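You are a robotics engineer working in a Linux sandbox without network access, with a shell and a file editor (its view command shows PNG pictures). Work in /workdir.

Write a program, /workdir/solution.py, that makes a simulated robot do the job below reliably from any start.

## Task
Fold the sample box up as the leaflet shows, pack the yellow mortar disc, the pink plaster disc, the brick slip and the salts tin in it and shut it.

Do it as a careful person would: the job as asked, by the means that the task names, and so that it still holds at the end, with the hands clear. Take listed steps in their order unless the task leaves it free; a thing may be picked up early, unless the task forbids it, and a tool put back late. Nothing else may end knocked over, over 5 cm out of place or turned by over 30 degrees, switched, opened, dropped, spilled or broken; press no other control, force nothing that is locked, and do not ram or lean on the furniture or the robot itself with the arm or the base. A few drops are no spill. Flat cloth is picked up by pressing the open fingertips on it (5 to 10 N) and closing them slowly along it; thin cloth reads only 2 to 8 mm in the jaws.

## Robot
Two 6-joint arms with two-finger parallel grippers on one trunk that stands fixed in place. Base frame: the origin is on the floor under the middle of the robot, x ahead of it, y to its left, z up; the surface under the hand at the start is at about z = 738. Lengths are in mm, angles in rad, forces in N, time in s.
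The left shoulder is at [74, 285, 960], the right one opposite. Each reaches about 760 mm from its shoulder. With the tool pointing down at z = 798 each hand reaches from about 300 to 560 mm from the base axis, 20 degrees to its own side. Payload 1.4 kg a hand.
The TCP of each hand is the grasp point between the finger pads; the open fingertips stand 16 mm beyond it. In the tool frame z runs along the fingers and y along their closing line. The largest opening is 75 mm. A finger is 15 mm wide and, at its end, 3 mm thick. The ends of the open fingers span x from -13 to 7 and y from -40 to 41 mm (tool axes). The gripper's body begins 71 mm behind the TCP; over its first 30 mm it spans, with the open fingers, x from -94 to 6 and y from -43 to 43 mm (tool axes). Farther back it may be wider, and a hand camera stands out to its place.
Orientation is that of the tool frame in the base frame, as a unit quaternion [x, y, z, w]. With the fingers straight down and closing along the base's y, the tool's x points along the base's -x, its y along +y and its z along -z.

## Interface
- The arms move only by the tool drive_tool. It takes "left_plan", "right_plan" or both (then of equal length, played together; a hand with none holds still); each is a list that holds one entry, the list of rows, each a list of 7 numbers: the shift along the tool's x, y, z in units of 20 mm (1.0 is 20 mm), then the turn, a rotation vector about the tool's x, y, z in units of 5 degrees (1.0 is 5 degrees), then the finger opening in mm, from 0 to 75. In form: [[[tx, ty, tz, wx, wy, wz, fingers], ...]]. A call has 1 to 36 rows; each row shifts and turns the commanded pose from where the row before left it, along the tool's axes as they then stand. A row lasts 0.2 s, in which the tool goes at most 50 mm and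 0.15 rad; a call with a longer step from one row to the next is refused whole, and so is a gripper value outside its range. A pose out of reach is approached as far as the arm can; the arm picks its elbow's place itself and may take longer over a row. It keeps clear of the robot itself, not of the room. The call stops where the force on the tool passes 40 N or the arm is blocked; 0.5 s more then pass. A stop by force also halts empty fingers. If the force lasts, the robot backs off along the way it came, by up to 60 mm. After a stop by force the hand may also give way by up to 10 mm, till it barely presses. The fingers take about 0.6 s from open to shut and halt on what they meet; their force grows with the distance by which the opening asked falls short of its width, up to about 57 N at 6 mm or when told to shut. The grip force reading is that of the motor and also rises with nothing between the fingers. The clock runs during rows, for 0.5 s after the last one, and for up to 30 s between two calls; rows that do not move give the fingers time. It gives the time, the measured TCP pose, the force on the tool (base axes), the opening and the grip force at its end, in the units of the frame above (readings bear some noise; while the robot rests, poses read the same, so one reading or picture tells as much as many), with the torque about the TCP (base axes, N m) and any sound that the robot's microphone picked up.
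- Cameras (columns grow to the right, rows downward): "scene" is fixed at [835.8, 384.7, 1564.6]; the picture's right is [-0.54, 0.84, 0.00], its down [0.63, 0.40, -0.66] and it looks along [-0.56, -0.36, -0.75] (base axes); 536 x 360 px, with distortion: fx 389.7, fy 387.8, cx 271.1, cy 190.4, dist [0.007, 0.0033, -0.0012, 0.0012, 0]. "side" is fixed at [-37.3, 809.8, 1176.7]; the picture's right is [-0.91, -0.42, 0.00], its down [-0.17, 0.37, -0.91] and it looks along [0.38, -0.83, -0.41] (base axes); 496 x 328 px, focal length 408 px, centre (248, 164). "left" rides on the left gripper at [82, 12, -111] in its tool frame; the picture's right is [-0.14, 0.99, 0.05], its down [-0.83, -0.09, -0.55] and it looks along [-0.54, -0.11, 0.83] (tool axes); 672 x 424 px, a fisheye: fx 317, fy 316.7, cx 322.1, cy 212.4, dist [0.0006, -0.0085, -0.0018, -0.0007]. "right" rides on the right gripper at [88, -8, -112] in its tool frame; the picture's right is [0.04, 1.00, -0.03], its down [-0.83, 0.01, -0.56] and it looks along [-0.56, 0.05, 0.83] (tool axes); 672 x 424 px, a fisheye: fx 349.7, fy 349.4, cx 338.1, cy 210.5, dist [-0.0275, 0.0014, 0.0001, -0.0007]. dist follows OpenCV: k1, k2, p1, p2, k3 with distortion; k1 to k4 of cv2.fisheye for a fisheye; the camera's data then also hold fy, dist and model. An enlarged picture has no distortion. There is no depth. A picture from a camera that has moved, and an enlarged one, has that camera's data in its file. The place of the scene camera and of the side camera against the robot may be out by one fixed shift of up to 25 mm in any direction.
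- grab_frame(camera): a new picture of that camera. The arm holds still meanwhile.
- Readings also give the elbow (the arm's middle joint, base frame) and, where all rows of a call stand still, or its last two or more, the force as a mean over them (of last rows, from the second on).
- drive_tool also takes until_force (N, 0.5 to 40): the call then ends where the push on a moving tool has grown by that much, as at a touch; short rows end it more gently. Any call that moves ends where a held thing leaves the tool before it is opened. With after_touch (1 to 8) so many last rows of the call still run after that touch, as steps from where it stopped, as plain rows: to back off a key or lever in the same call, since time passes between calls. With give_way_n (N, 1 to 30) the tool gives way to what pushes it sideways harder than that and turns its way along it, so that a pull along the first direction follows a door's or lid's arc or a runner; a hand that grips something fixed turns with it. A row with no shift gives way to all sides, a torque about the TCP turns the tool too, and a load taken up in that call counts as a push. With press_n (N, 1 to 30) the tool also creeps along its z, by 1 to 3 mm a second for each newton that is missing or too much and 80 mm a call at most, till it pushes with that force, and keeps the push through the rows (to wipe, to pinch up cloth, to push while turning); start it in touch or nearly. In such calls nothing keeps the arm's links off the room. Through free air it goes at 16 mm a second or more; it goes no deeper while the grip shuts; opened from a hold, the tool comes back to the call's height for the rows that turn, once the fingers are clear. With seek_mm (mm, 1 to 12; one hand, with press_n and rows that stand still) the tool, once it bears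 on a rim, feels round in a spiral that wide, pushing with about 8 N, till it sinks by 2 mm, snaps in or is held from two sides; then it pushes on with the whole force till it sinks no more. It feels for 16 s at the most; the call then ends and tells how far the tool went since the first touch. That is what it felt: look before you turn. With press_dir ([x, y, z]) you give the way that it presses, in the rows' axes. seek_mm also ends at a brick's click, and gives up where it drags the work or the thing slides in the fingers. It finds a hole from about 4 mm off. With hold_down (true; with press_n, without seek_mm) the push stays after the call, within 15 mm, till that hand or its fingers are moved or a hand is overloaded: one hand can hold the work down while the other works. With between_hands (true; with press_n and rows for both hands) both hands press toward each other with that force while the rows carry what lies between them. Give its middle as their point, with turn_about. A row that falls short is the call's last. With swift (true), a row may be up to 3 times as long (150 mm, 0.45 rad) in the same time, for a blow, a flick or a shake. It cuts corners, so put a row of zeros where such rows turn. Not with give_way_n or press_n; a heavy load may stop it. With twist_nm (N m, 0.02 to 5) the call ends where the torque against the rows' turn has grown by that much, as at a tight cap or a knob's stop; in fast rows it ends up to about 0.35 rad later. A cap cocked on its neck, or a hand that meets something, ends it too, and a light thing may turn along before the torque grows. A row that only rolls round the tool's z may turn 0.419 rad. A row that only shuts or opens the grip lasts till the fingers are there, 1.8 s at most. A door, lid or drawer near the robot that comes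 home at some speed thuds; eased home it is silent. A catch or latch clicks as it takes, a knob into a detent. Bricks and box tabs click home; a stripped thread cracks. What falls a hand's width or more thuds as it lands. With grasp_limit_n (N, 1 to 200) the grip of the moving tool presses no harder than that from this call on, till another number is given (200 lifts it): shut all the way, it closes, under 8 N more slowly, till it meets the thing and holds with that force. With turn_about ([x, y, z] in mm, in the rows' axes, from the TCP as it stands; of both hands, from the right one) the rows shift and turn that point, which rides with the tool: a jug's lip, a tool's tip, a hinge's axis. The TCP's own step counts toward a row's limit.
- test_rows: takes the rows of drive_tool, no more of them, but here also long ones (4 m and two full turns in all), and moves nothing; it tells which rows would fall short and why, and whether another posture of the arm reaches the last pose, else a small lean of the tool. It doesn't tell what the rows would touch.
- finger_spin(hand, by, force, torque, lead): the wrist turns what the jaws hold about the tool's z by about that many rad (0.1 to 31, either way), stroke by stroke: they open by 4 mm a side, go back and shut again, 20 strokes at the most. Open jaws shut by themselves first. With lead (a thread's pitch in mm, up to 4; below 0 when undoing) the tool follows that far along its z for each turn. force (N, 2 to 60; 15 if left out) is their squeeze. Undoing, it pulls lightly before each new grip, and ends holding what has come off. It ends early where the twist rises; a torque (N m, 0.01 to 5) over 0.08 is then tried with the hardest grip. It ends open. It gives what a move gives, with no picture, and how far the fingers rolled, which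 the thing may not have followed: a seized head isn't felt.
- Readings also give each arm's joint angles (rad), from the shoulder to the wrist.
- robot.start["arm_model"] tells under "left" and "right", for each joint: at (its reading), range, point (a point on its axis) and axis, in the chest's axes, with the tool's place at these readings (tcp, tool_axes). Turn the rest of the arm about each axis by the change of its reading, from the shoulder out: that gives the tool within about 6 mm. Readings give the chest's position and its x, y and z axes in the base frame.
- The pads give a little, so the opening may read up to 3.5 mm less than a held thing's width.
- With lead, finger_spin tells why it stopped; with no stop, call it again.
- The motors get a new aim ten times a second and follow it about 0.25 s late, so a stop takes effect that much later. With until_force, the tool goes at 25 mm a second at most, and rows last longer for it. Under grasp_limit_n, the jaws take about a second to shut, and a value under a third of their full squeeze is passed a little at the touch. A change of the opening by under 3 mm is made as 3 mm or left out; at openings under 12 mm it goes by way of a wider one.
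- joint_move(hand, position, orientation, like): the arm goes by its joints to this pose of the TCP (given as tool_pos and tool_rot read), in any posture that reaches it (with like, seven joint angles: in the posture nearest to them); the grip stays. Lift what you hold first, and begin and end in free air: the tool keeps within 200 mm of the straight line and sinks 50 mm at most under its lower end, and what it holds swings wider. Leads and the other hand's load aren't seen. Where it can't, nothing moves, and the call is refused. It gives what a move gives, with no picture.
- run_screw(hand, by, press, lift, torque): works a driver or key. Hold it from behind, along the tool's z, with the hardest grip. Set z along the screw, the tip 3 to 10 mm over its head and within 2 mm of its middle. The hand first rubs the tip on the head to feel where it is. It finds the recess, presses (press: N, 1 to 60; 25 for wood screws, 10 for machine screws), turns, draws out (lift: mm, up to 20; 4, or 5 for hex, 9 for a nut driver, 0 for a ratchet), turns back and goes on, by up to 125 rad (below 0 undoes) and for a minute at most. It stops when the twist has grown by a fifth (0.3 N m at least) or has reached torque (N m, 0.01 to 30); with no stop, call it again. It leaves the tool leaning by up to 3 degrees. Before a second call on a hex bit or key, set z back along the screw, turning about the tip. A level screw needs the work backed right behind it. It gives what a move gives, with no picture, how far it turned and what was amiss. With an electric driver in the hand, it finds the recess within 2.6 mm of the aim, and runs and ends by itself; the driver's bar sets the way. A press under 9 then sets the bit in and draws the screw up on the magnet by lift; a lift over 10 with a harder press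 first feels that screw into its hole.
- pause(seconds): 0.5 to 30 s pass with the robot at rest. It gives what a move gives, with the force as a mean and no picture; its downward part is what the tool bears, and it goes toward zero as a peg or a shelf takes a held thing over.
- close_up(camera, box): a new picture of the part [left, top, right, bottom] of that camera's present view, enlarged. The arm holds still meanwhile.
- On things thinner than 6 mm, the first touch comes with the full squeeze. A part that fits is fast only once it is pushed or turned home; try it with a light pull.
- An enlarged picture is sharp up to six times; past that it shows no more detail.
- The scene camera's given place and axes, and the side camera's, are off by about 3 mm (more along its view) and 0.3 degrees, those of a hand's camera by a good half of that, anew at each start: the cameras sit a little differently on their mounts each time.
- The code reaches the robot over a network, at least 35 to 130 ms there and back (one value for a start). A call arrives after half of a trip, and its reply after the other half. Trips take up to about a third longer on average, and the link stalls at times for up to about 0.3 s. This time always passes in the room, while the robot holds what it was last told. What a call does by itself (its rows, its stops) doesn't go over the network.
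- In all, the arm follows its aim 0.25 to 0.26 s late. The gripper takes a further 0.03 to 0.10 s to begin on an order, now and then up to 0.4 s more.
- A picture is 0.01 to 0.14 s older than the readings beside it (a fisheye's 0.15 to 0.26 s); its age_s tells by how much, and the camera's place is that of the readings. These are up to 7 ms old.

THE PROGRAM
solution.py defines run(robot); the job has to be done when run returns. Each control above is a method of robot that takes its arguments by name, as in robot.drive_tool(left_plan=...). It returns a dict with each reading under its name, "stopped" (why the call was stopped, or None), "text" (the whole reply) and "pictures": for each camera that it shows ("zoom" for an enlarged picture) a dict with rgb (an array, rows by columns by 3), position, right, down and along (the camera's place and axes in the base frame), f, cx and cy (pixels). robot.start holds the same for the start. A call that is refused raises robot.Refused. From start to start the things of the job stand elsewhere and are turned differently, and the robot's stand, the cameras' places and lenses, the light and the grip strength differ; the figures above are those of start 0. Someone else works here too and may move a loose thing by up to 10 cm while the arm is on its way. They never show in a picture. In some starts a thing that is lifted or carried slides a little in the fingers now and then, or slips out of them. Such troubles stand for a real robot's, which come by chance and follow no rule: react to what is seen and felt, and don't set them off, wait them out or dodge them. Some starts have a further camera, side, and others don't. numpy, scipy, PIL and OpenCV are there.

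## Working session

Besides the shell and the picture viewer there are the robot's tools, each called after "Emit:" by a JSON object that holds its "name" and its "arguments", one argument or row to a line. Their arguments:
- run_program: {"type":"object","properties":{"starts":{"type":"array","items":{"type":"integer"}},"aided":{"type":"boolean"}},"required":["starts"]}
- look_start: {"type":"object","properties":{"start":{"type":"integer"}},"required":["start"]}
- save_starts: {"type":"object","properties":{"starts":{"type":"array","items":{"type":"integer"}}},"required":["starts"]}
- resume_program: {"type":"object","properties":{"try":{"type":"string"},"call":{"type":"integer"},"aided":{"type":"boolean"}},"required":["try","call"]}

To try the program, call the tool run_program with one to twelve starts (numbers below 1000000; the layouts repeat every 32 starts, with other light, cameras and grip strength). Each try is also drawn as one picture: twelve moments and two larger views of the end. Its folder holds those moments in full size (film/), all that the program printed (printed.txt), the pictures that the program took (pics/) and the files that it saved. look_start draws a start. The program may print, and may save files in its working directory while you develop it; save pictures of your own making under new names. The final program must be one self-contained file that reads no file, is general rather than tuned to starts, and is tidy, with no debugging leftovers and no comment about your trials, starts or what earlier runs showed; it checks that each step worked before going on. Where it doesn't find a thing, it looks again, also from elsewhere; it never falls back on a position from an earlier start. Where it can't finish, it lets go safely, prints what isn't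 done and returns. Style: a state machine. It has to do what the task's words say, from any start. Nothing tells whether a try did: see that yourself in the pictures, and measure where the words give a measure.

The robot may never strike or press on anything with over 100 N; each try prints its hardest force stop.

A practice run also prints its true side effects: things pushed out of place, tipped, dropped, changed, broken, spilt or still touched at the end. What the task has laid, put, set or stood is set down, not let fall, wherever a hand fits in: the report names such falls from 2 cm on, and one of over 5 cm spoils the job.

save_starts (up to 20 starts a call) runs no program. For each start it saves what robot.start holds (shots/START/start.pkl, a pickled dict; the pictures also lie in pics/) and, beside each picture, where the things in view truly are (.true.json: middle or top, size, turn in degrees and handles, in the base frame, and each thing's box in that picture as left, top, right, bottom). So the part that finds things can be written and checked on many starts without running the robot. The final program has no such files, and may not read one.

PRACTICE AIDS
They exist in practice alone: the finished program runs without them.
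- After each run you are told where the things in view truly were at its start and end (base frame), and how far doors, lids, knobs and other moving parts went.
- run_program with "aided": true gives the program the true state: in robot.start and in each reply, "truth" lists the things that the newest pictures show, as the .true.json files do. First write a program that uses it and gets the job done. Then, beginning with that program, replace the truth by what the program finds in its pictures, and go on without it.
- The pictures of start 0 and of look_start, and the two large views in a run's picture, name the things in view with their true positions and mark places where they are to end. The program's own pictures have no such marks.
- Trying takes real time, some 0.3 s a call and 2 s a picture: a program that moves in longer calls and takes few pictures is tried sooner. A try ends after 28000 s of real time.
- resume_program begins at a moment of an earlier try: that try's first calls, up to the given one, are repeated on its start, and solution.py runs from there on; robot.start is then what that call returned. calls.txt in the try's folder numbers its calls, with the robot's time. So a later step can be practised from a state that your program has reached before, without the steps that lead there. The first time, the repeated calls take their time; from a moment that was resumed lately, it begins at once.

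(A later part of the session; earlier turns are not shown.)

```bash
cd /workdir && cat src/f_bench.py src/h_watch.py src/e_track.py
```

```text
# --------------------------------------------------------------------------
# Moving among the things
# --------------------------------------------------------------------------

Way = namedtuple("Way", "pose opening force", defaults=(None, (0, 0, 0)))


def rest_pose(hand, outward=0.0):
    return ROOT[hand] @ rz(SIDE[hand] * outward) @ at((230, 0, 0), tool(0))


class Bench(Rig):
    """The arms, together with what is known of the things around them."""

    def __init__(self, robot):
        super().__init__(robot)
        self.box = None
        self.table = None
        self.samples = {}
        self.random = np.random.default_rng(0)

    def leeway(self, X, radii):
        """The gap between balls and what no step may touch: the trunk and what stands on the table."""
        gap = np.minimum(*(block_distance(X, low, high) for low, high in TRUNK))
        if self.table:
            gap = np.minimum(gap, self.table.room(X))
        return (gap - radii).min(-1)

    def distance(self, X, skip=()):
        """How far points are from the card and from the samples."""
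        gaps = [sample.distance(X) for sample in self.samples.values()]
        return np.min(gaps + [self.box.distance(apply(inv(self.box.pose), X), skip=skip)], 0)

    def clearance(self, hand, q, opening, alone=False, fingers=0):
        """The gap between an arm, in each of the given postures, and everything else.

        The other arm may be left out, and the fingers may come so much nearer to what they reach down to.
        """
        X, radii = arm_balls(self.arms[hand].root, q, opening)
        gap = X[..., 2] - TABLE_HEIGHT - 60
        if self.box:
            gap = np.minimum(X[..., 2] - self.table.z + fingers * (np.arange(len(radii)) < FINGER_BALLS),
                             self.distance(X, self.box.flat() if fingers else ()))
        gap = np.minimum((gap - radii).min(-1), self.leeway(X, radii))
        return gap if alone else np.minimum(gap, ball_gap((X, radii), self.arms[OTHER[hand]].balls()) - 3)

    def is_packed(self, name):
        """Whether a sample lies between the box's walls."""
        if name not in self.samples or "front" not in self.box.walls():
            return False
        return (abs(apply(inv(self.box.pose), self.samples[name].pose[:3, 3])[:2]) < (self.box.a, self.box.b - 15)).all()

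    def place_box(self, pose):
        """Note a new place of the box, and so of what lies in it."""
        for name in filter(self.is_packed, TINTS):
            self.samples[name] = self.samples[name]._replace(pose=pose @ inv(self.box.pose) @ self.samples[name].pose)
        self.box.pose = pose

    @contextmanager
    def without(self, name):
        """For a while, a sample doesn't count as being in the way."""
        sample = self.samples.pop(name)
        try:
            yield
        finally:
            self.samples[name] = sample

    def route(self, hand, goal, opening):
        """Postures that lead clear of everything from the present one to the goal."""
        arm = self.arms[hand]

        def gap(q):
            return np.min([self.clearance(hand, q, o) for o in {arm.opening, opening}], 0)

        def tips(q):
            return apply(chain(arm.root, q)[6], TIP)

        def needed(q):
            away = norm(tips(q)[:, None] - tips(ends), axis=-1) + abs(q[:, None] - ends).max(-1)
            return np.minimum(14, (end_gaps - 2 + 0.08 * away).min(1))

        def steps(a, b):
            return np.linspace(a, b, int((abs(b - a) / (4, 3, 3, 6, 6, 8)).max()) + 2)[1:]

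        ends = np.array([arm.aim, goal])
        end_gaps, nodes, known = gap(ends), ends, {}
        for spread in (0, 8, 15, 25, 40):
            if spread:
                raised = [tr(0, 0, z) @ T for T in chain(arm.root, ends)[6] for z in (4 * spread, 6 * spread)]
                more = solve(arm.root, np.array(raised + [rest_pose(hand)]))[0]
                mixed = self.random.dirichlet([0.3] * len(more), 50) @ more + self.random.normal(0, spread, (50, 6))
                more = np.clip(np.vstack([more, mixed]), LOW + 8, HIGH - 8)
                nodes = np.vstack([nodes, more[gap(more) > needed(more)]])
            cost = norm((nodes[:, None] - nodes) * (2, 2, 2, 1, 1, 0.5), axis=-1) + 5
            for _ in range(80):
                before = dijkstra(cost, indices=1, return_predecessors=True)[1]
                if before[0] < 0:
                    break
                legs, i = [], 0
                while i != 1:
                    legs.append((i, before[i]))
                    i = before[i]
                for i, j in legs:
                    if (i, j) not in known:
                        q = steps(nodes[i], nodes[j])
                        known[i, j] = (gap(q) > needed(q)).all()
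                    if not known[i, j]:
                        cost[i, j] = cost[j, i] = np.inf
                if all(known[leg] for leg in legs):
                    return np.vstack([steps(nodes[i], nodes[j]) for i, j in legs])
        raise Trouble(f"the {hand} hand finds no clear way")

    def travel(self, hand, pose, opening=None):
        """Go through free air to a pose of the base frame."""
        arm = self.arms[hand]
        opening = arm.opening if opening is None else opening
        self.regain(hand)
        goal, margin = arm.reach(pose)
        if margin < -1:
            raise Trouble(f"the {hand} hand can't reach its place")
        joints = self.route(hand, goal, opening)
        self.play({hand: Track(joints, np.full(len(joints), opening), np.zeros_like(joints))})

    def torque(self, hand, q, force, point=TIP):
        frames = chain(self.arms[hand].root, q)
        return (levers(frames, apply(frames[6], point)) @ force[..., None])[..., 0]

    def move(self, ways, step=20, rows=1, hold=0, point=TIP, **options):
        """Lead a point of each tool straight through ways of the box frame, by steps of at most so many mm."""
        last = {hand: Way(self.aimed(hand), self.arms[hand].opening, self.arms[hand].force) for hand in ways}
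        paths = {hand: [] for hand in ways}
        for k in range(max(map(len, ways.values()))):
            goals = {hand: ways[hand][min(k, len(ways[hand]) - 1)] for hand in ways}
            count = rows
            for hand, goal in goals.items():
                change = inv(last[hand].pose) @ goal.pose
                count = max(count, norm(change[:3, 3]) / step, norm(turn_of(change)) / min(6, step / 2),
                            norm(np.subtract(goal.force, last[hand].force)) / 4)
            shares = np.linspace(0, 1, int(count + 0.9) + 1)[1:]
            for hand, goal in goals.items():
                goal = goal._replace(opening=last[hand].opening) if goal.opening is None else goal
                paths[hand] += [Way(T, goal.opening, t * np.array(goal.force) + (1 - t) * np.array(last[hand].force))
                                for T, t in zip(between(last[hand].pose, goal.pose, shares, point), shares)]
                last[hand] = goal
        tracks = {}
        for hand, path in paths.items():
            poses, openings, forces = map(np.array, zip(*path, *path[-1:] * hold))
            joints, margin = solve(self.arms[hand].root, self.box.pose @ poses)
            if margin.min() < -6:
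                raise Trouble(f"the {hand} hand can't follow its way")
            tracks[hand] = Track(joints, openings, self.torque(hand, joints, forces @ self.box.pose[:3, :3].T, point))
            self.arms[hand].force = forces[-1]
        self.play(tracks, **options)

    def rise(self, hand):
        """Take the force off and lift the fingers straight up, above the walls or as far as the arm reaches."""
        here = self.aimed(hand)
        top = max(self.box.H + 25, apply(here, TIP)[2] + 40)
        poses = between(here, raised(here, top), np.linspace(0, 1, 5))
        margins = self.arms[hand].reach(self.box.pose @ poses)[1]
        self.move({hand: [Way(here)] + [Way(T) for T, margin in zip(poses[1:], margins[1:]) if margin > -1]})

    def let_go(self, hand):
        """Give up whatever a hand presses or holds, and lift it."""
        arm = self.arms[hand]
        if self.box:
            opening = min(75, arm.gap + 15) if arm.gap > arm.opening + 1 else arm.opening
            with suppress(Trouble):
                self.move({hand: [Way(inv(self.box.pose) @ arm.pose(), opening)]}, hold=2, grasp_limit_n=200)
                self.rise(hand)

    def aimed(self, hand):
        """The pose in the box frame that a hand was last sent to."""
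        return inv(self.box.pose) @ chain(self.arms[hand].root, self.arms[hand].aim)[6]

    def where(self, hand, point=TIP):
        """Where in the box frame a point of the tool has got to."""
        return apply(inv(self.box.pose) @ self.arms[hand].pose(), point)


# --------------------------------------------------------------------------
# Keeping the things in view
# --------------------------------------------------------------------------

# x, y, z, azimuth, tilt and roll of the left hand; the right hand mirrors it.
SURVEY_POSES = ((300, 250, 980, 0, 0, 0), (330, 230, 1000, -5, 28, 0), (330, 230, 980, 0, 10, -80),
                (330, 230, 980, 0, 10, 80), (240, 140, 950, -20, -8, 0))


class Watcher(Planner):
    """Finds the things, and finds them again after each step."""

    def park(self):
        for hand in sorted(HANDS, key=lambda hand: -SIDE[hand] * self.arms[hand].pose()[1, 3]):
            self.travel(hand, rest_pose(hand))

    def arrive(self, ways):
        """Bring hands to ways of the base frame; a hand that is in the way goes to rest first."""
        def gap(hand):
            arm, way = self.arms[hand], ways[hand]
            return ball_gap(arm_balls(arm.root, arm.reach(way.pose)[0], way.opening), self.arms[OTHER[hand]].balls())

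        order = sorted(ways, key=gap, reverse=True)
        if gap(order[0]) < 40:
            self.travel(OTHER[order[0]], rest_pose(OTHER[order[0]]))
        for hand in order:
            self.travel(hand, ways[hand].pose, ways[hand].opening)

    def look_round(self):
        self.park()
        views = []
        for x, y, z, azimuth, tilt, roll in SURVEY_POSES:
            for hand, s in SIDE.items():
                self.travel(hand, at((x, s * y, z), tool(s * azimuth, tilt, s * roll)), 75)
            views += self.look()
        return views

    def look_closely(self, hand, count=7):
        """Pictures of the flat blank's edges from near by, in postures as unlike each other as can be."""
        arm, uniform = self.arms[hand], self.random.uniform
        self.travel(OTHER[hand], rest_pose(OTHER[hand]))
        spots = apply(self.box.pose, 0.9 * self.random.choice(self.box.rims()[0], 400) + (0, 0, 65))
        poses = at(spots, tool(uniform(-90, 30, 400) * SIDE[hand], uniform(-15, 35, 400), uniform(-90, 90, 400)))
        q, margin = arm.reach(poses)
        unlike = np.where((margin > 6) & (self.clearance(hand, q, 75.0) > 35), 1000 + margin, 0)
        views = []
        for _ in range(min(count, (unlike > 0).sum())):
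            k = unlike.argmax()
            with suppress(Trouble):
                self.travel(hand, poses[k], 75)
                views += self.look([hand])
            unlike = np.minimum(unlike, norm((q - q[k]) * (2, 2, 2, 1, 2, 0.5), axis=1))
        return views

    def fit_blank(self, box, views, reaches):
        share = adjust(box, self.arms, views, reaches)
        for arm in self.arms.values():
            if share < 0.55:
                arm.calibrate(np.zeros(30))
            arm.aim = arm.joints()
        if share < 0.55:
            raise Trouble("the flat box isn't found")
        card = apply(box.pose, level_grid(np.linspace(-box.a, box.a, 20), np.linspace(-box.b, box.L, 40), HALF))
        for arm in self.arms.values():
            plans = [view.plan(card) for view in views if view.arm is arm]
            arm.white = np.median(tint(np.vstack([colours[seen] for colours, seen in plans])), 0)
        self.box, self.table = box, Table(views, box)

    def find_all(self):
        """Find the flat blank, the table and the samples, and learn the arms' flaws on the way."""
        self.box = None
        views = self.look_round()
        box = spot_blank(views, [USUAL_SIZE * k for k in (0.93, 1, 1.07)], range(-90, 91, 4))
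        self.fit_blank(box, views, (40, 40, 30, 30, 20, 20, 12, 12, 8, 5, 3, 3))
        self.samples = self.samples_in(views, TINTS, (430, -150), (330, 480))
        for hand in HANDS:
            views += self.look_closely(hand)
        self.fit_blank(box, views, (16, 12, 8, 5, 3, 3))

    def samples_in(self, views, names, middle, reach):
        middle = np.asarray(middle)[:2]
        return find_samples(views, names, middle - reach, middle + reach, self.table)

    def vantage(self, hand, target, distance=210, azimuth=0):
        """A pose from which a hand's camera looks down on a point of the base frame."""
        azimuths, tilts, scales = (v.ravel() for v in np.meshgrid(range(-75, 76, 15), range(-20, 51, 10), (1, 0.8, 1.2)))
        poses = at(target, tool(azimuths, tilts), (-60, 0, 0))
        poses[:, :3, 3] -= distance * scales[:, None] * poses[:, :3, 2]
        q, margin = self.arms[hand].reach(poses)
        worth = (np.minimum(np.minimum(margin, (self.clearance(hand, q, 75.0, alone=True) - 20) / 3), AMPLE)
                 - abs(azimuths - azimuth) / 60 - abs(tilts + 10) / 20 - 4 * abs(scales - 1))
        return Way(poses[worth.argmax()], 75)

    def track(self, views, names, reach):
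        """Find the box within reach of its last place, and the angles of the named panels. Tells whether it is found."""
        box = self.box
        fixed = set(box.panels) - {member for name in names for member in box.family(name)}
        sights = [Sight(view, box) for view in views]
        slide, matches, _ = match_place(sights, fixed, reach)
        self.quality = (matches.sum(), np.count_nonzero(matches))
        if matches.sum() < 0.17 * max(np.count_nonzero(matches), 50):
            return False
        shift = slide_by(slide[None])[0]
        if names:
            for sight in sights:
                own, _, shown = match_place([sight], fixed, 2, slide)
                sight.placing = sight.placing @ slide_by(own[None])[0]
                sight.explain(np.vstack(shown + [moved(box.ridge(name), box.frame(name, {})) for name in names
                                                 if box.panels[name].parent in fixed]))
            folds = match_folds(sights, names)[1][0]
            self.folds = folds
            box.angles.update({name: folds[name][0] for name in names})
        self.place_box(box.pose @ shift)
        return True

    def observe(self, names=(), reach=20):
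        """Look at the box with both hands: where it lies, and how far the named panels are folded."""
        for azimuth in (0, 40):
            box = self.box
            ys = {"left": max(170, apply(box.frame("lid", {}), (0, box.f + 40, 0))[1]), "right": -50}
            self.arrive({hand: self.vantage(hand, apply(box.pose, (0, y, 0)), azimuth=-SIDE[hand] * azimuth)
                         for hand, y in ys.items()})
            views = self.look()
            if self.track(views, names, reach) or self.track(views, names, 120):
                return views
        raise Trouble("the box isn't found")

    def glance(self):
        """Make sure, from where the hands are, that the box still lies where it was seen."""
        before = self.box.pose
        found = self.track(self.look(), (), 10)
        if not found or norm(apply(before, (0, 80, 0)) - apply(self.box.pose, (0, 80, 0))) > 7:
            raise Trouble("the box isn't where it was")

    def seek(self, name):
        """Find a sample that isn't where it was."""
        if name in self.samples:
            place = self.samples[name].pose[:3, 3]
            hand = "left" if place[1] > 100 else "right"
            self.arrive({hand: self.vantage(hand, place, 240)})
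            found = self.samples_in(self.look([hand]), [name], place, 140)
            if found:
                return self.samples.update(found)
        found = self.samples_in(self.look_round(), [name], (430, -150), (330, 480))
        if not found:
            raise Trouble(f"the {name} isn't found")
        self.samples.update(found)


# --------------------------------------------------------------------------
# Following the box as it is moved and folded
# --------------------------------------------------------------------------

FOLD_RANGES = {"side": (0, 135), "front ear": (-70, 140), "back ear": (-70, 140), "wing": (0, 135), "front": (0, 92),
               "top": (0, 95), "inner": (0, 125), "back": (0, 95), "lid": (-50, 96), "flap": (-10, 125)}


def moved(lines, T):
    """Lines as they lie at each of the poses."""
    return lines @ np.swapaxes(T[..., None, :3, :3], -1, -2) + T[..., None, None, :3, 3] * [[1], [1], [0]]


class Sight:
    """The edges in a view, to be matched with those of the box."""

    def __init__(self, view, box):
        self.view, self.box = view, box
        self.placing = inv(view.pose()) @ box.pose
        image = np.log(cv2.GaussianBlur(view.rgb.astype(np.float32), (0, 0), 1.0) + 20)
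        square = (slopes(np.dstack([image[..., 1], 1.5 * tint(image)]), view.blocked == 0) ** 2).sum(-1)
        grain = square / (np.sqrt(abs(square)) + 0.02) ** 2
        self.sharp = self.grain = np.dstack([grain.real, grain.imag]).astype(np.float32)

    def blur(self, pixels):
        self.grain = cv2.GaussianBlur(self.sharp, (0, 0), pixels) * np.float32(np.hypot(1, pixels / 2.5))

    def open_to(self, lines, names):
        return ~self.box.hides(lines[..., :2, :].mean(-2), inv(self.placing)[:3, 3], names)

    def explain(self, lines):
        """Edges along these lines count for little from now on."""
        mask = np.ones(self.grain.shape[:2], np.float32)
        for *points, along in moved(lines, self.placing):
            for X in filter(self.view.shows, points):
                cv2.line(mask, *np.round(self.view.project(np.array([X - 4 * along, X + 4 * along]))).astype(int).tolist(), 0.45, 5)
        self.grain = self.grain * cv2.blur(mask, (3, 3))[..., None]

    def match(self, T, lines):
        """For each pose and each line: above zero where an edge runs that way, zero out of view."""
        first, second, along = np.moveaxis(moved(lines, self.placing @ T), 2, 0)
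        pixels = self.view.project(np.array([first, second, first + along]))
        way = (pixels[2] - pixels[0]) @ (1j, 1) * norm(first, axis=-1) / self.view.lens["f"]
        grain = np.array([cv2.remap(self.grain, u.astype(np.float32), None, cv2.INTER_LINEAR) for u in pixels[:2]]) @ (1, 1j)
        fits = -(grain * np.exp(-2j * np.angle(way))).real
        return self.view.shows(first) * np.minimum(abs(way), 1) * (0.7 * fits.max(0) + 0.4 * fits.min(0) - 0.2)


def slide_by(steps):
    """Poses from rows of x, y and turn about the pivot; the turn is given as the way in mm of the blank's ends."""
    return at(np.add(PIVOT, steps * (1, 1, 0)), rz(steps[:, 2] / 4), PIVOT)


def match_place(sights, names, reach, start=(0, 0, 0)):
    """The slide (x, y, turn) within reach that fits the named panels to the sights best; and the points' matches."""
    box = sights[0].box
    lines = np.vstack([moved(box.lines(name), T) for name, T in box.frames().items() if name in names])
    lines[:, :2, 2] = np.maximum(lines[:, :2, 2], HALF)
    shown = [lines[sight.open_to(lines, box.panels)] for sight in sights]
    step = 0.8 * np.sqrt(reach)
    best, count = np.array(start, float), int(reach / step)
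    while True:
        steps = best + step * np.array(list(product(range(-count, count + 1), repeat=3)))
        every, matches = 1 + count // 4, []
        for sight, lines in zip(sights, shown):
            sight.blur(max(0.7, 0.7 * step))
            matches.append(sight.match(slide_by(steps), lines[::every]))
        matches = np.hstack(matches)
        k = (every * matches.sum(1) - 3 * norm(steps - start, axis=1) / reach).argmax()
        best, step, count = steps[k], step / 2, 2
        if step < 0.3:
            return best, matches[k], shown


def match_folds(sights, names, name="floor", bases=np.eye(4)[None], merits=np.zeros(1)):
    """For each given pose of a panel's parent: the best match of the panel and all that hang from it, and their angles.

    Only the named panels may have turned. With each angle comes the match of that panel's family.
    """
    box = sights[0].box
    panel, now = box.panels[name], box.angles[name]
    fixed = set(box.panels) - {member for other in names for member in box.family(other)}
    angles = np.arange(*FOLD_RANGES[name.rstrip("LR")], 15 if name == "top" else 2.0) if name in names else np.array([now])
    T = (bases[:, None] @ panel.crease @ ry(angles) @ inv(panel.crease)).reshape(-1, 4, 4)
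    doubt = 1 + 0.04 * sum(len(box.marks[member]) for member in box.family(name))
    score = np.tile(-doubt * np.minimum(abs(angles - now) / 40, 1), len(bases))
    lines = box.lines(name)
    if name not in fixed and len(lines):
        placed = moved(lines, T)
        score += sum((sight.match(T, lines) * sight.open_to(placed, fixed)).sum(1) for sight in sights)
        score -= (placed[..., 0, 2] < -5).sum(1)
    merits = np.repeat(merits, len(angles)) + score
    children = [child for child, p in box.panels.items() if p.parent == name and not fixed >= set(box.family(child))]
    kept = np.argsort(-merits)[:40 if children else 400]
    score, results = score[kept], [{} for _ in kept]
    for child in children:
        gains, found = match_folds(sights, names, child, T[kept], merits[kept])
        score += gains
        for result, more in zip(results, found):
            result.update(more)
    best, found = np.full(len(bases), -50.0), [{}] * len(bases)
    for k, total, result in zip(kept, score, results):
        base, turn = divmod(k, len(angles))
        if total > best[base]:
            best[base], found[base] = total, {name: (angles[turn], total), **result}
    return best, found
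```

```bash
cd /workdir && cat src/g_plans.py
```

```text
# --------------------------------------------------------------------------
# The ways in which each step can be done
# --------------------------------------------------------------------------

Pick = namedtuple("Pick", "worth hand how first sweep")
Plan = namedtuple("Plan", "worth pose work hold")
AMPLE = 5.0
PRESS = 26.0


class Choices:
    """Ways for a hand to do one thing. Each entry holds a cost, its settings and its key ways in the box frame.

    The hand may touch the named panels, and has to keep clear of the others also at the given changes of their angles.
    """

    def __init__(self, hand, entries, touches=(), changes=()):
        self.hand, self.touches, self.changes = hand, touches, changes
        costs, self.hows, ways = zip(*entries)
        self.costs = np.array(costs)
        self.poses, self.openings, self.forces = (
            np.array([[way[k] for way in entry] for entry in ways], float) for k in range(3))


def down(force):
    return np.array([0.0, 0.0, -force])


def finger(side, opening):
    """The tip of one finger's inner face, in the tool frame."""
    return (0.0, side * opening / 2, 16.0)


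def raised(pose, height):
    return tr(0, 0, height - apply(pose, TIP)[2]) @ pose


def standing_on(spot, turn):
    """The pose in which the shut fingers just stand on the flat card."""
    return at((*spot, HALF + 7 * abs(turn[2, 0])), turn)


def press_turns(hand):
    s = -SIDE[hand]
    return [(tilt / 40 + abs(roll) / 120, tool(s * azimuth, tilt, s * roll))
            for azimuth in (0, 30, 60, 90) for tilt in (15, 30, 42) for roll in (-45, 0, 45)]


def presses(hand, spots, changes=()):
    """Holding the card down at one of the spots, each given with its cost."""
    poses = [(cost + extra, standing_on(spot, turn)) for cost, spot in spots for extra, turn in press_turns(hand)]
    return Choices(hand, [(cost, T, [Way(raised(T, 70), 0), Way(T, 0, down(PRESS))]) for cost, T in poses], (), changes)


def pinches(hand, poses, box, walls):
    """Holding a standing wall between the fingers."""
    return Choices(hand, [(cost, T, [Way(raised(T, box.H + 20), 50), Way(T, 40)]) for cost, T in poses], walls)


class Flange:
    """A hand that straddles a panel, its inner finger beside the crease and its outer finger at the cut edge."""

    def __init__(self, box, name, along, side, lean):
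        panel = box.panels[name]
        outline = apply(inv(panel.crease), np.pad(panel.outline, ((0, 0), (0, 1))))
        rim = outline[outline[:, 0] < outline[:, 0].min() + 1]
        self.width = -rim[0, 0] - (3 if name == "inner" else 0)
        self.inset = 10 if name == "inner" else min(11, (75 - self.width) / 2)
        self.span = self.width + self.inset
        self.wide = min(75, self.span + 9)
        self.crease = panel.crease @ tr(0, rim[:, 1].mean() + along)
        self.side, self.turn, self.hook = side, rx(lean) @ tool(-90 * side), finger(-side, 75)

    def straddle(self, opening, tilt, z=HALF):
        return self.crease @ at((self.inset, 0, z), ry(tilt) @ self.turn, finger(self.side, opening))

    def hook_at(self, place, force=(0, 0, 0)):
        return Way(self.crease @ at(place, self.turn, self.hook), 75, self.crease[:3, :3] @ force)

    def push(self, angle, force=0.0):
        return self.hook_at(apply(ry(angle), (12 - self.width, 0, -HALF)), apply(ry(angle), (0, 0, force)))

    @staticmethod
    def press(tilt):
        return down(np.interp(tilt, (13, 35), (PRESS, 18)))

    def pinch_ways(self):
        return [Way(self.straddle(self.wide, -2.5, 65), self.wide), Way(self.straddle(self.wide, -2.5), 75, down(PRESS)),
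                *(Way(self.straddle(self.span, tilt), self.span, self.press(tilt)) for tilt in (15, 35))]

    def fold_ways(self):
        return self.pinch_ways() + [self.hook_at((-self.width - 8, 0, 0)), self.push(90, 5), self.push(150, 19)]


def flange_step(box, name):
    """For each hand: its ways to fold a side or a wing, and the other hand's ways to hold the card meanwhile."""
    sx = np.sign(box.panels[name].outline[0, 0])
    if name.startswith("side"):
        ys = [(cost, s * (box.b - inset)) for s in (-1, 1) for cost, inset in ((0.5, 13), (0, 28))]
    else:
        ys = [(0.5, box.f + 13), (0, box.f + 28)]
    spots = [(cost + abs(x + 10) / 80, (sx * x, y)) for x in (-45, -10, 15) for cost, y in ys]
    flanges = [((lean / 14) ** 2 + abs(along) / 50, Flange(box, name, along, side, lean))
               for along in (-18, 0, 18) for side in (-1, 1) for lean in (-20, -10, 0, 10, 20)]
    return [(Choices(hand, [(cost, flange, flange.fold_ways()) for cost, flange in flanges], box.family(name)),
             presses(OTHER[hand], spots, [{name: angle} for angle in (90, 130, 170)])) for hand in HANDS]


class Ear:
    """Shut fingers that sweep an ear of a standing side round its crease."""

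    def __init__(self, box, name, turn):
        self.box, self.name, self.turn = box, name, turn
        self.spot = np.sign(box.panels[name].outline[0]) * (box.a + box.H - 24, box.b + 33)

    def push(self, angle, force=0.0, gap=0.0):
        panel = self.box.panels[self.name]
        T = self.box.frame(self.name, {panel.parent: 90, self.name: angle})
        balls = hand_balls(0.0)[:FINGER_BALLS]
        X = apply(inv(T) @ at(apply(T, (*self.spot, 0)), self.turn), balls[:, :3])
        over = block_distance(X[:, :2], panel.outline.min(0), panel.outline.max(0)) < balls[:, 3]
        depth = (X[over, 2] + balls[over, 3]).max() + HALF + gap
        return Way(at(apply(T, (*self.spot, -depth)), self.turn), 0, T[:3, 2] * force)

    def ways(self):
        ways = [self.push(angle, force) for angle, force in ((-55, 0), (30, 0), (100, 2), (165, 3))]
        return [Way(raised(ways[0].pose, self.box.H + 20), 0)] + ways


def ear_step(box, name):
    sx, sy = np.sign(box.panels[name].outline[0])
    hand = "left" if sy > 0 else "right"
    ears = [(abs(azimuth - 50) / 40 + abs(tilt - 15) / 25 + abs(roll + 20) / 60,
             Ear(box, name, tool(-sy * azimuth, tilt, -sy * roll)))
            for azimuth in (10, 30, 50, 70) for tilt in (10, 22, 34) for roll in (-50, -20, 10)]
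    holds = [(abs(y - 35) / 50 + tilt / 50, at((sx * box.a, -sy * y, box.H - 28), tool(90 * sy, tilt)))
             for y in (15, 30, 42, 55) for tilt in (10, 20, 30, 38, 45)]
    return [(Choices(hand, [(cost, ear, ear.ways()) for cost, ear in ears], [name]),
             pinches(OTHER[hand], holds, box, [box.panels[name].parent]))]


class Front:
    """A hand that raises the front wall and rolls the inner wall over the ears."""

    def __init__(self, box, tilt):
        self.box, self.turn, self.flange = box, tool(0, tilt), Flange(box, "inner", 0, 1, -tilt)
        self.opening = box.H - 12
        self.pusher = finger(1, self.opening + 3)

    def place(self, out, up):
        """A place given in wall heights before the front crease and above it."""
        return 0, -self.box.b - out * self.box.H, up * self.box.H

    def hook_at(self, place, force=(0, 0, 0)):
        return Way(at(place, rx(10) @ self.turn, self.flange.hook), 75, force)

    def lift(self, wall, roll):
        T = self.box.frame("inner", {"front": wall, "top": roll / 2, "inner": roll / 2})
        return self.hook_at(apply(T, (0, 1 - self.box.end, -HALF)) + down(7), (0, 4 if wall < 20 else 2, 1))

    def push_at(self, place, lean=20, force=(0, 0, 0)):
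        return Way(at(place, rx(lean) @ self.turn, self.pusher), self.opening, force)

    def roll(self, angle):
        return self.push_at(apply(tr(0, 3.5 - self.box.b, self.box.H) @ rx(-angle), (0, 0, self.box.H - 20)))

    def astride(self, opening, z, force=0.0):
        return Way(at((0, max(opening, 12) / 2 - self.box.b - HALF, z), self.turn), opening, down(force))

    def ways(self):
        return self.flange.pinch_ways() + [self.lift(65, 25), self.push_at(self.place(2.2, 0.8)), self.roll(0),
                                           self.roll(90), self.astride(0, 15, 33)]


def front_step(box):
    fronts = [(abs(tilt - 10) / 10, Front(box, tilt)) for tilt in (0, 10, 20)]
    spots = [(y / 100, (x, y)) for x in (-30, 0, 30) for y in (45, box.b - 15)]
    return [(Choices("right", [(cost, front, front.ways()) for cost, front in fronts],
                     box.family("front") + ["front earL", "front earR"]), presses("left", spots))]


class Lid:
    """The left hand at the lid: it pinches the flap, or it pushes with shut fingers."""
    FLANK = (0.0, -5.0, -4.0)

    def __init__(self, box, tilt, x=0.0, highest=85.0):
        self.box, self.turn, self.x, self.highest = box, tool(0, tilt), x, highest
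        self.flange = Flange(box, "flap", x, -1, min(tilt, 20))

    def pinch(self, back, flap, distance=24, force=0.0):
        T = self.box.frame("flap", {"back": back, "lid": 0, "flap": flap})
        return Way(at(apply(T, (self.x, self.box.L + distance, 0)), rx(max(38, back + flap) - 90) @ self.turn), 0,
                   apply(rx(back), (0, force, 0)))

    def approach(self, z):
        return Way(raised(self.pinch(0, 0, self.box.w + 25).pose, z), 25)

    def swing(self, back):
        return self.pinch(back, 34 - back / 3, force=1.5)

    def carry(self, back):
        edge = apply(self.box.frame("lid", {"back": back, "lid": 0}), (self.x, self.box.L, -HALF))
        return Way(at(edge, rx(-45) @ self.turn, self.FLANK), 0)

    def push(self, back, lid, share, force=(0, 0, 0)):
        spot = (self.x, self.box.f + share * (self.box.L - self.box.f), -4)
        return Way(at(apply(self.box.frame("lid", {"back": back, "lid": lid}), spot), rx(-45) @ self.turn), 0, force)

    def behind(self, z):
        return Way(at((self.x, self.box.L + 50, z), rx(-45) @ self.turn), 0)

    def crease_ways(self):
        return self.flange.pinch_ways() + [self.approach(60), self.approach(14), self.swing(45), self.swing(self.highest), self.pinch(0, 120)]

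    def shut_ways(self):
        return [self.behind(110), self.behind(12), self.carry(40), self.carry(70), self.push(92, 0, 0.3),
                self.push(92, 20, 0.65), self.push(92, 60, 0.65), self.push(92, 90, 0.65, down(12))]


def back_step(box):
    lids = [(abs(tilt - 10) / 25 + abs(x) / 30 + (85 - highest) / 15, Lid(box, tilt, x, highest))
            for tilt in (0, 10, 20, 30) for x in (-20, 0) for highest in (85, 70)]
    spots = [(abs(y - 40) / 60, (x, y)) for x in (-25, 0, 25) for y in (10, 40)]
    return [(Choices("left", [(cost, lid, lid.crease_ways()) for cost, lid in lids], box.family("back")),
             presses("right", spots))]


def stop_at(box, y, z, force=(0, 0, 0)):
    """The right hand's shut fingers before the front wall, placed from the middle of its top."""
    return Way(at((0, y - box.b, box.H + z), rx(35) @ tool(0, 10)), 0, force)


def shut_step(box):
    lids = [(abs(tilt - 10) / 15, Lid(box, tilt)) for tilt in (0, 10, 20, 30)]
    holds = [(abs(tilt - 38) / 20, at((36 - box.a, 3 - box.b, box.H - 22), tool(0, tilt))) for tilt in (20, 30, 38)]
    stops = [stop_at(box, -60, -14), stop_at(box, -45, 45)]
    return [(Choices("left", [(cost, lid, lid.shut_ways()) for cost, lid in lids], box.family("back")),
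             Choices("right", [(cost, T, [Way(raised(T, box.H + 20), 50), Way(T, 30)] + stops) for cost, T in holds],
                     box.family("front") + box.family("sideL")))]


def drag_step(box, shift):
    """One hand takes the box along by the shift, by a wall or else by pressing on its floor; the other keeps away."""
    step = []
    for hand, s in SIDE.items():
        holds = []
        for wall in box.walls():
            for along, tilt, azimuth, lean in product((-45, 0, 45), (0, 18, 34), (-90, 90), (0, 14)[:1 + (wall != "front")]):
                place = ry(lean) @ at((0.5 + 3 * (wall == "front"), along, box.H - 28), tool(azimuth, tilt))
                holds.append((abs(along) / 90 + tilt / 40 + lean / 7, box.panels[wall].crease @ place, 45, 0))
        holds = holds or [(abs(x) / 100 + abs(y - 60) / 100 + abs(tilt) / 20, standing_on((x, y), tool(-s * azimuth, tilt)), 0, 15)
                          for x, y, azimuth, tilt in product((-50, 0, 50), (-50, 0, 60), (0, 45, 90), (-15, 0, 15, 30))]
        ways = [(cost, T, [Way(move @ P, opening, down(force * (P is T))) for move in (np.eye(4), shift)
                           for P in (raised(T, box.H + 20), T)]) for cost, T, opening, force in holds]
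        rests = [(azimuth / 30, None, [Way(inv(box.pose) @ rest_pose(OTHER[hand], azimuth), 75)]) for azimuth in (0, 25)]
        step.append((Choices(hand, ways, box.walls() + ["top", "inner"] + ["front earL", "front earR"] * ("front" in box.walls())),
                     Choices(OTHER[hand], rests)))
    return step


class Planner(Bench):
    """Chooses how a step is done, and where the box has to lie for it."""

    def footing(self, choices, pose):
        """How far the fingertips that come down keep within the table's edges."""
        tips = choices.openings[..., None, None] * [[0, 0.5, 0], [0, -0.5, 0]] + TIP
        tips = apply(choices.poses[:, :, None], tips)
        depth = self.table.inside(apply(pose[..., None, None, None, :, :], tips))
        return np.where(tips[..., 2] < 12, depth, np.inf).min((-1, -2))

    def fit(self, choices, ways=None, samples=()):
        """How far the hand keeps from the table, from the standing card that it may not touch and from samples."""
        balls = hand_balls(choices.openings[:, :ways])
        X, radii = apply(choices.poses[:, :ways, None], balls[..., :3]), balls[..., 3]
        gap = X[..., 2] + np.where(np.arange(X.shape[-2]) < FINGER_BALLS, 100, 0)
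        for changed in ({}, *choices.changes):
            gap = np.minimum(gap, self.box.distance(X, changed, [*choices.touches, *self.box.flat(changed)]))
        for sample in samples:
            gap = np.minimum(gap, sample.distance(apply(self.box.pose, X)))
        return (gap - radii).min((-1, -2))

    def rate(self, choices, pose, fit):
        """The choices that can be carried out with the box at the pose, the best first."""
        arm = self.arms[choices.hand]
        q, margin = arm.reach(pose @ choices.poses)
        worth = np.min([margin.min(1), (self.footing(choices, pose) - 6) / 2, fit], 0)
        kept = np.flatnonzero(worth > 0)
        if not len(kept):
            return []
        q, openings = q[kept], choices.openings[kept]
        torque = self.torque(choices.hand, q, choices.forces[kept] @ pose[:3, :3].T)
        X, radii = arm_balls(arm.root, q, openings)
        told = arm_balls(arm.root, q + SERVO_GIVE * torque, openings)[0][:, choices.forces.any((0, 2))]
        sweep = np.concatenate([X, told], 1).reshape(len(kept), -1, 3)
        radii = np.resize(radii, sweep.shape[1])
        worth = np.min([worth[kept], arm.reach(pose @ choices.poses[kept], torque)[1].min(1),
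                        (self.leeway(sweep, radii) - 12) / 3], 0)
        picks = [Pick(w, choices.hand, choices.hows[k], Way(choices.poses[k, 0], choices.openings[k, 0]), (X, radii))
                 for w, k, X in zip(np.minimum(worth, AMPLE) - choices.costs[kept], kept, sweep)]
        return sorted((pick for pick, w in zip(picks, worth) if w > 0), key=lambda pick: -pick.worth)

    def plan_at(self, step, fits, pose):
        """The best plan for a step with the box at the pose, or None."""
        best = Plan(-np.inf, pose, None, None)
        for (working, holding), (work_fit, hold_fit) in zip(step, fits):
            works = self.rate(working, pose, work_fit)[:8]
            holds = self.rate(holding, pose, hold_fit) if works else []
            for work in works:
                near = KDTree(work.sweep[0])
                for hold in holds:
                    worth = work.worth + hold.worth - AMPLE
                    if worth <= best.worth:
                        break
                    distance, k = near.query(hold.sweep[0], 6)
                    gap = (distance - work.sweep[1][k] - hold.sweep[1][:, None]).min()
                    worth -= max(0, 30 - gap) / 4
                    if gap > 8 and worth > best.worth:
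                        best = Plan(worth, pose, work, hold)
        return best if best.work else None

    def ease(self, poses):
        """How far a box at each pose keeps from sliding off the table and from what stands on it."""
        box = self.box
        rim = apply(poses[:, None], box.rims()[0][::3])
        floor = apply(poses[:, None], np.pad(box.panels["floor"].outline, ((0, 0), (0, 1))))
        lid = apply(poses, (0, (box.f + box.L) / 2, 0))
        return np.min([self.table.room(rim).min(1) - 12, self.table.inside(floor).min(1) + 25,
                       self.table.inside(lid) - 15], 0)

    def fits(self, step, ways=None):
        packed = [sample for name, sample in self.samples.items() if self.is_packed(name)]
        return [[self.fit(choices, ways, packed) for choices in pair] for pair in step]

    def handiest(self, names, make_step):
        """Of the named panels, the one that is best folded where the box lies."""
        plans = [self.plan_at(step, self.fits(step), self.box.pose) for step in (make_step(self.box, name) for name in names)]
        return names[np.argmax([plan.worth if plan else -99 for plan in plans])]

    def plan(self, step, content=False):
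        """The best plan for a step: where the box lies, if that will do, else at a better place nearby."""
        fits = self.fits(step)
        best = self.plan_at(step, fits, self.box.pose)
        if best and (content or best.worth > 0.5):
            return best
        yaws = range(-30, 31, 10) if self.box.walls() else [yaw_of(self.box.pose)]
        poses = np.array([tr(x, y, self.box.pose[2, 3]) @ rz(yaw)
                          for x, y, yaw in product(range(295, 560, 15), range(-175, 230, 25), yaws)])
        poses = poses[self.ease(poses) > 12]
        shift = inv(self.box.pose) @ poses
        front = apply(poses, (0, self.box.rims()[0][:, 1].min(), 0))
        cost = (1 + norm(shift[:, :2, 3], axis=1) / 150 + abs(turn_of(shift)[:, 2]) / 50 + abs(turn_of(poses)[:, 2]) / 50
                + np.maximum(0, 150 - front[:, :2] @ self.table.edges[1, :2] + self.table.edges[1, 2]) / 15)

        def hope(choices, poses):
            margin = self.arms[choices.hand].reach(poses[:, None, None] @ choices.poses)[1].min(-1)
            parts = apply(choices.poses[:, :, None], [(-44, 0, -90), (-44, 0, -200), (70, 0, -110), (0, 0, -10)])
            room = self.table.room(apply(poses[:, None, None, None], parts)).min((-1, -2))
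            worth = np.min([margin - 3, (self.footing(choices, poses) - 14) / 2, (room - 65) / 3], 0)
            return np.where(worth > -1, np.minimum(worth, AMPLE) - choices.costs, -99).max(1)

        hopes = np.full(len(poses), -99.0)
        for working, holding in step:
            worth = hope(working, poses) - cost
            likely = np.argsort(-worth)[:250]
            hopes[likely] = np.maximum(hopes[likely], worth[likely] + hope(holding, poses[likely]) - AMPLE)
        for _ in range(60):
            k = hopes.argmax()
            if hopes[k] <= (best.worth if best else -50):
                break
            plan = self.plan_at(step, fits, poses[k])
            if plan and (not best or min(hopes[k], plan.worth - cost[k]) > best.worth):
                best = plan._replace(worth=min(hopes[k], plan.worth - cost[k]))
            hopes -= 0.3 * (norm(apply(poses, (0, 80, 0)) - apply(poses[k], (0, 80, 0)), axis=1) < 30)
            hopes[k] = -99
        if not best:
            raise Trouble("the hands can't do this step anywhere on the table")
        return best
```

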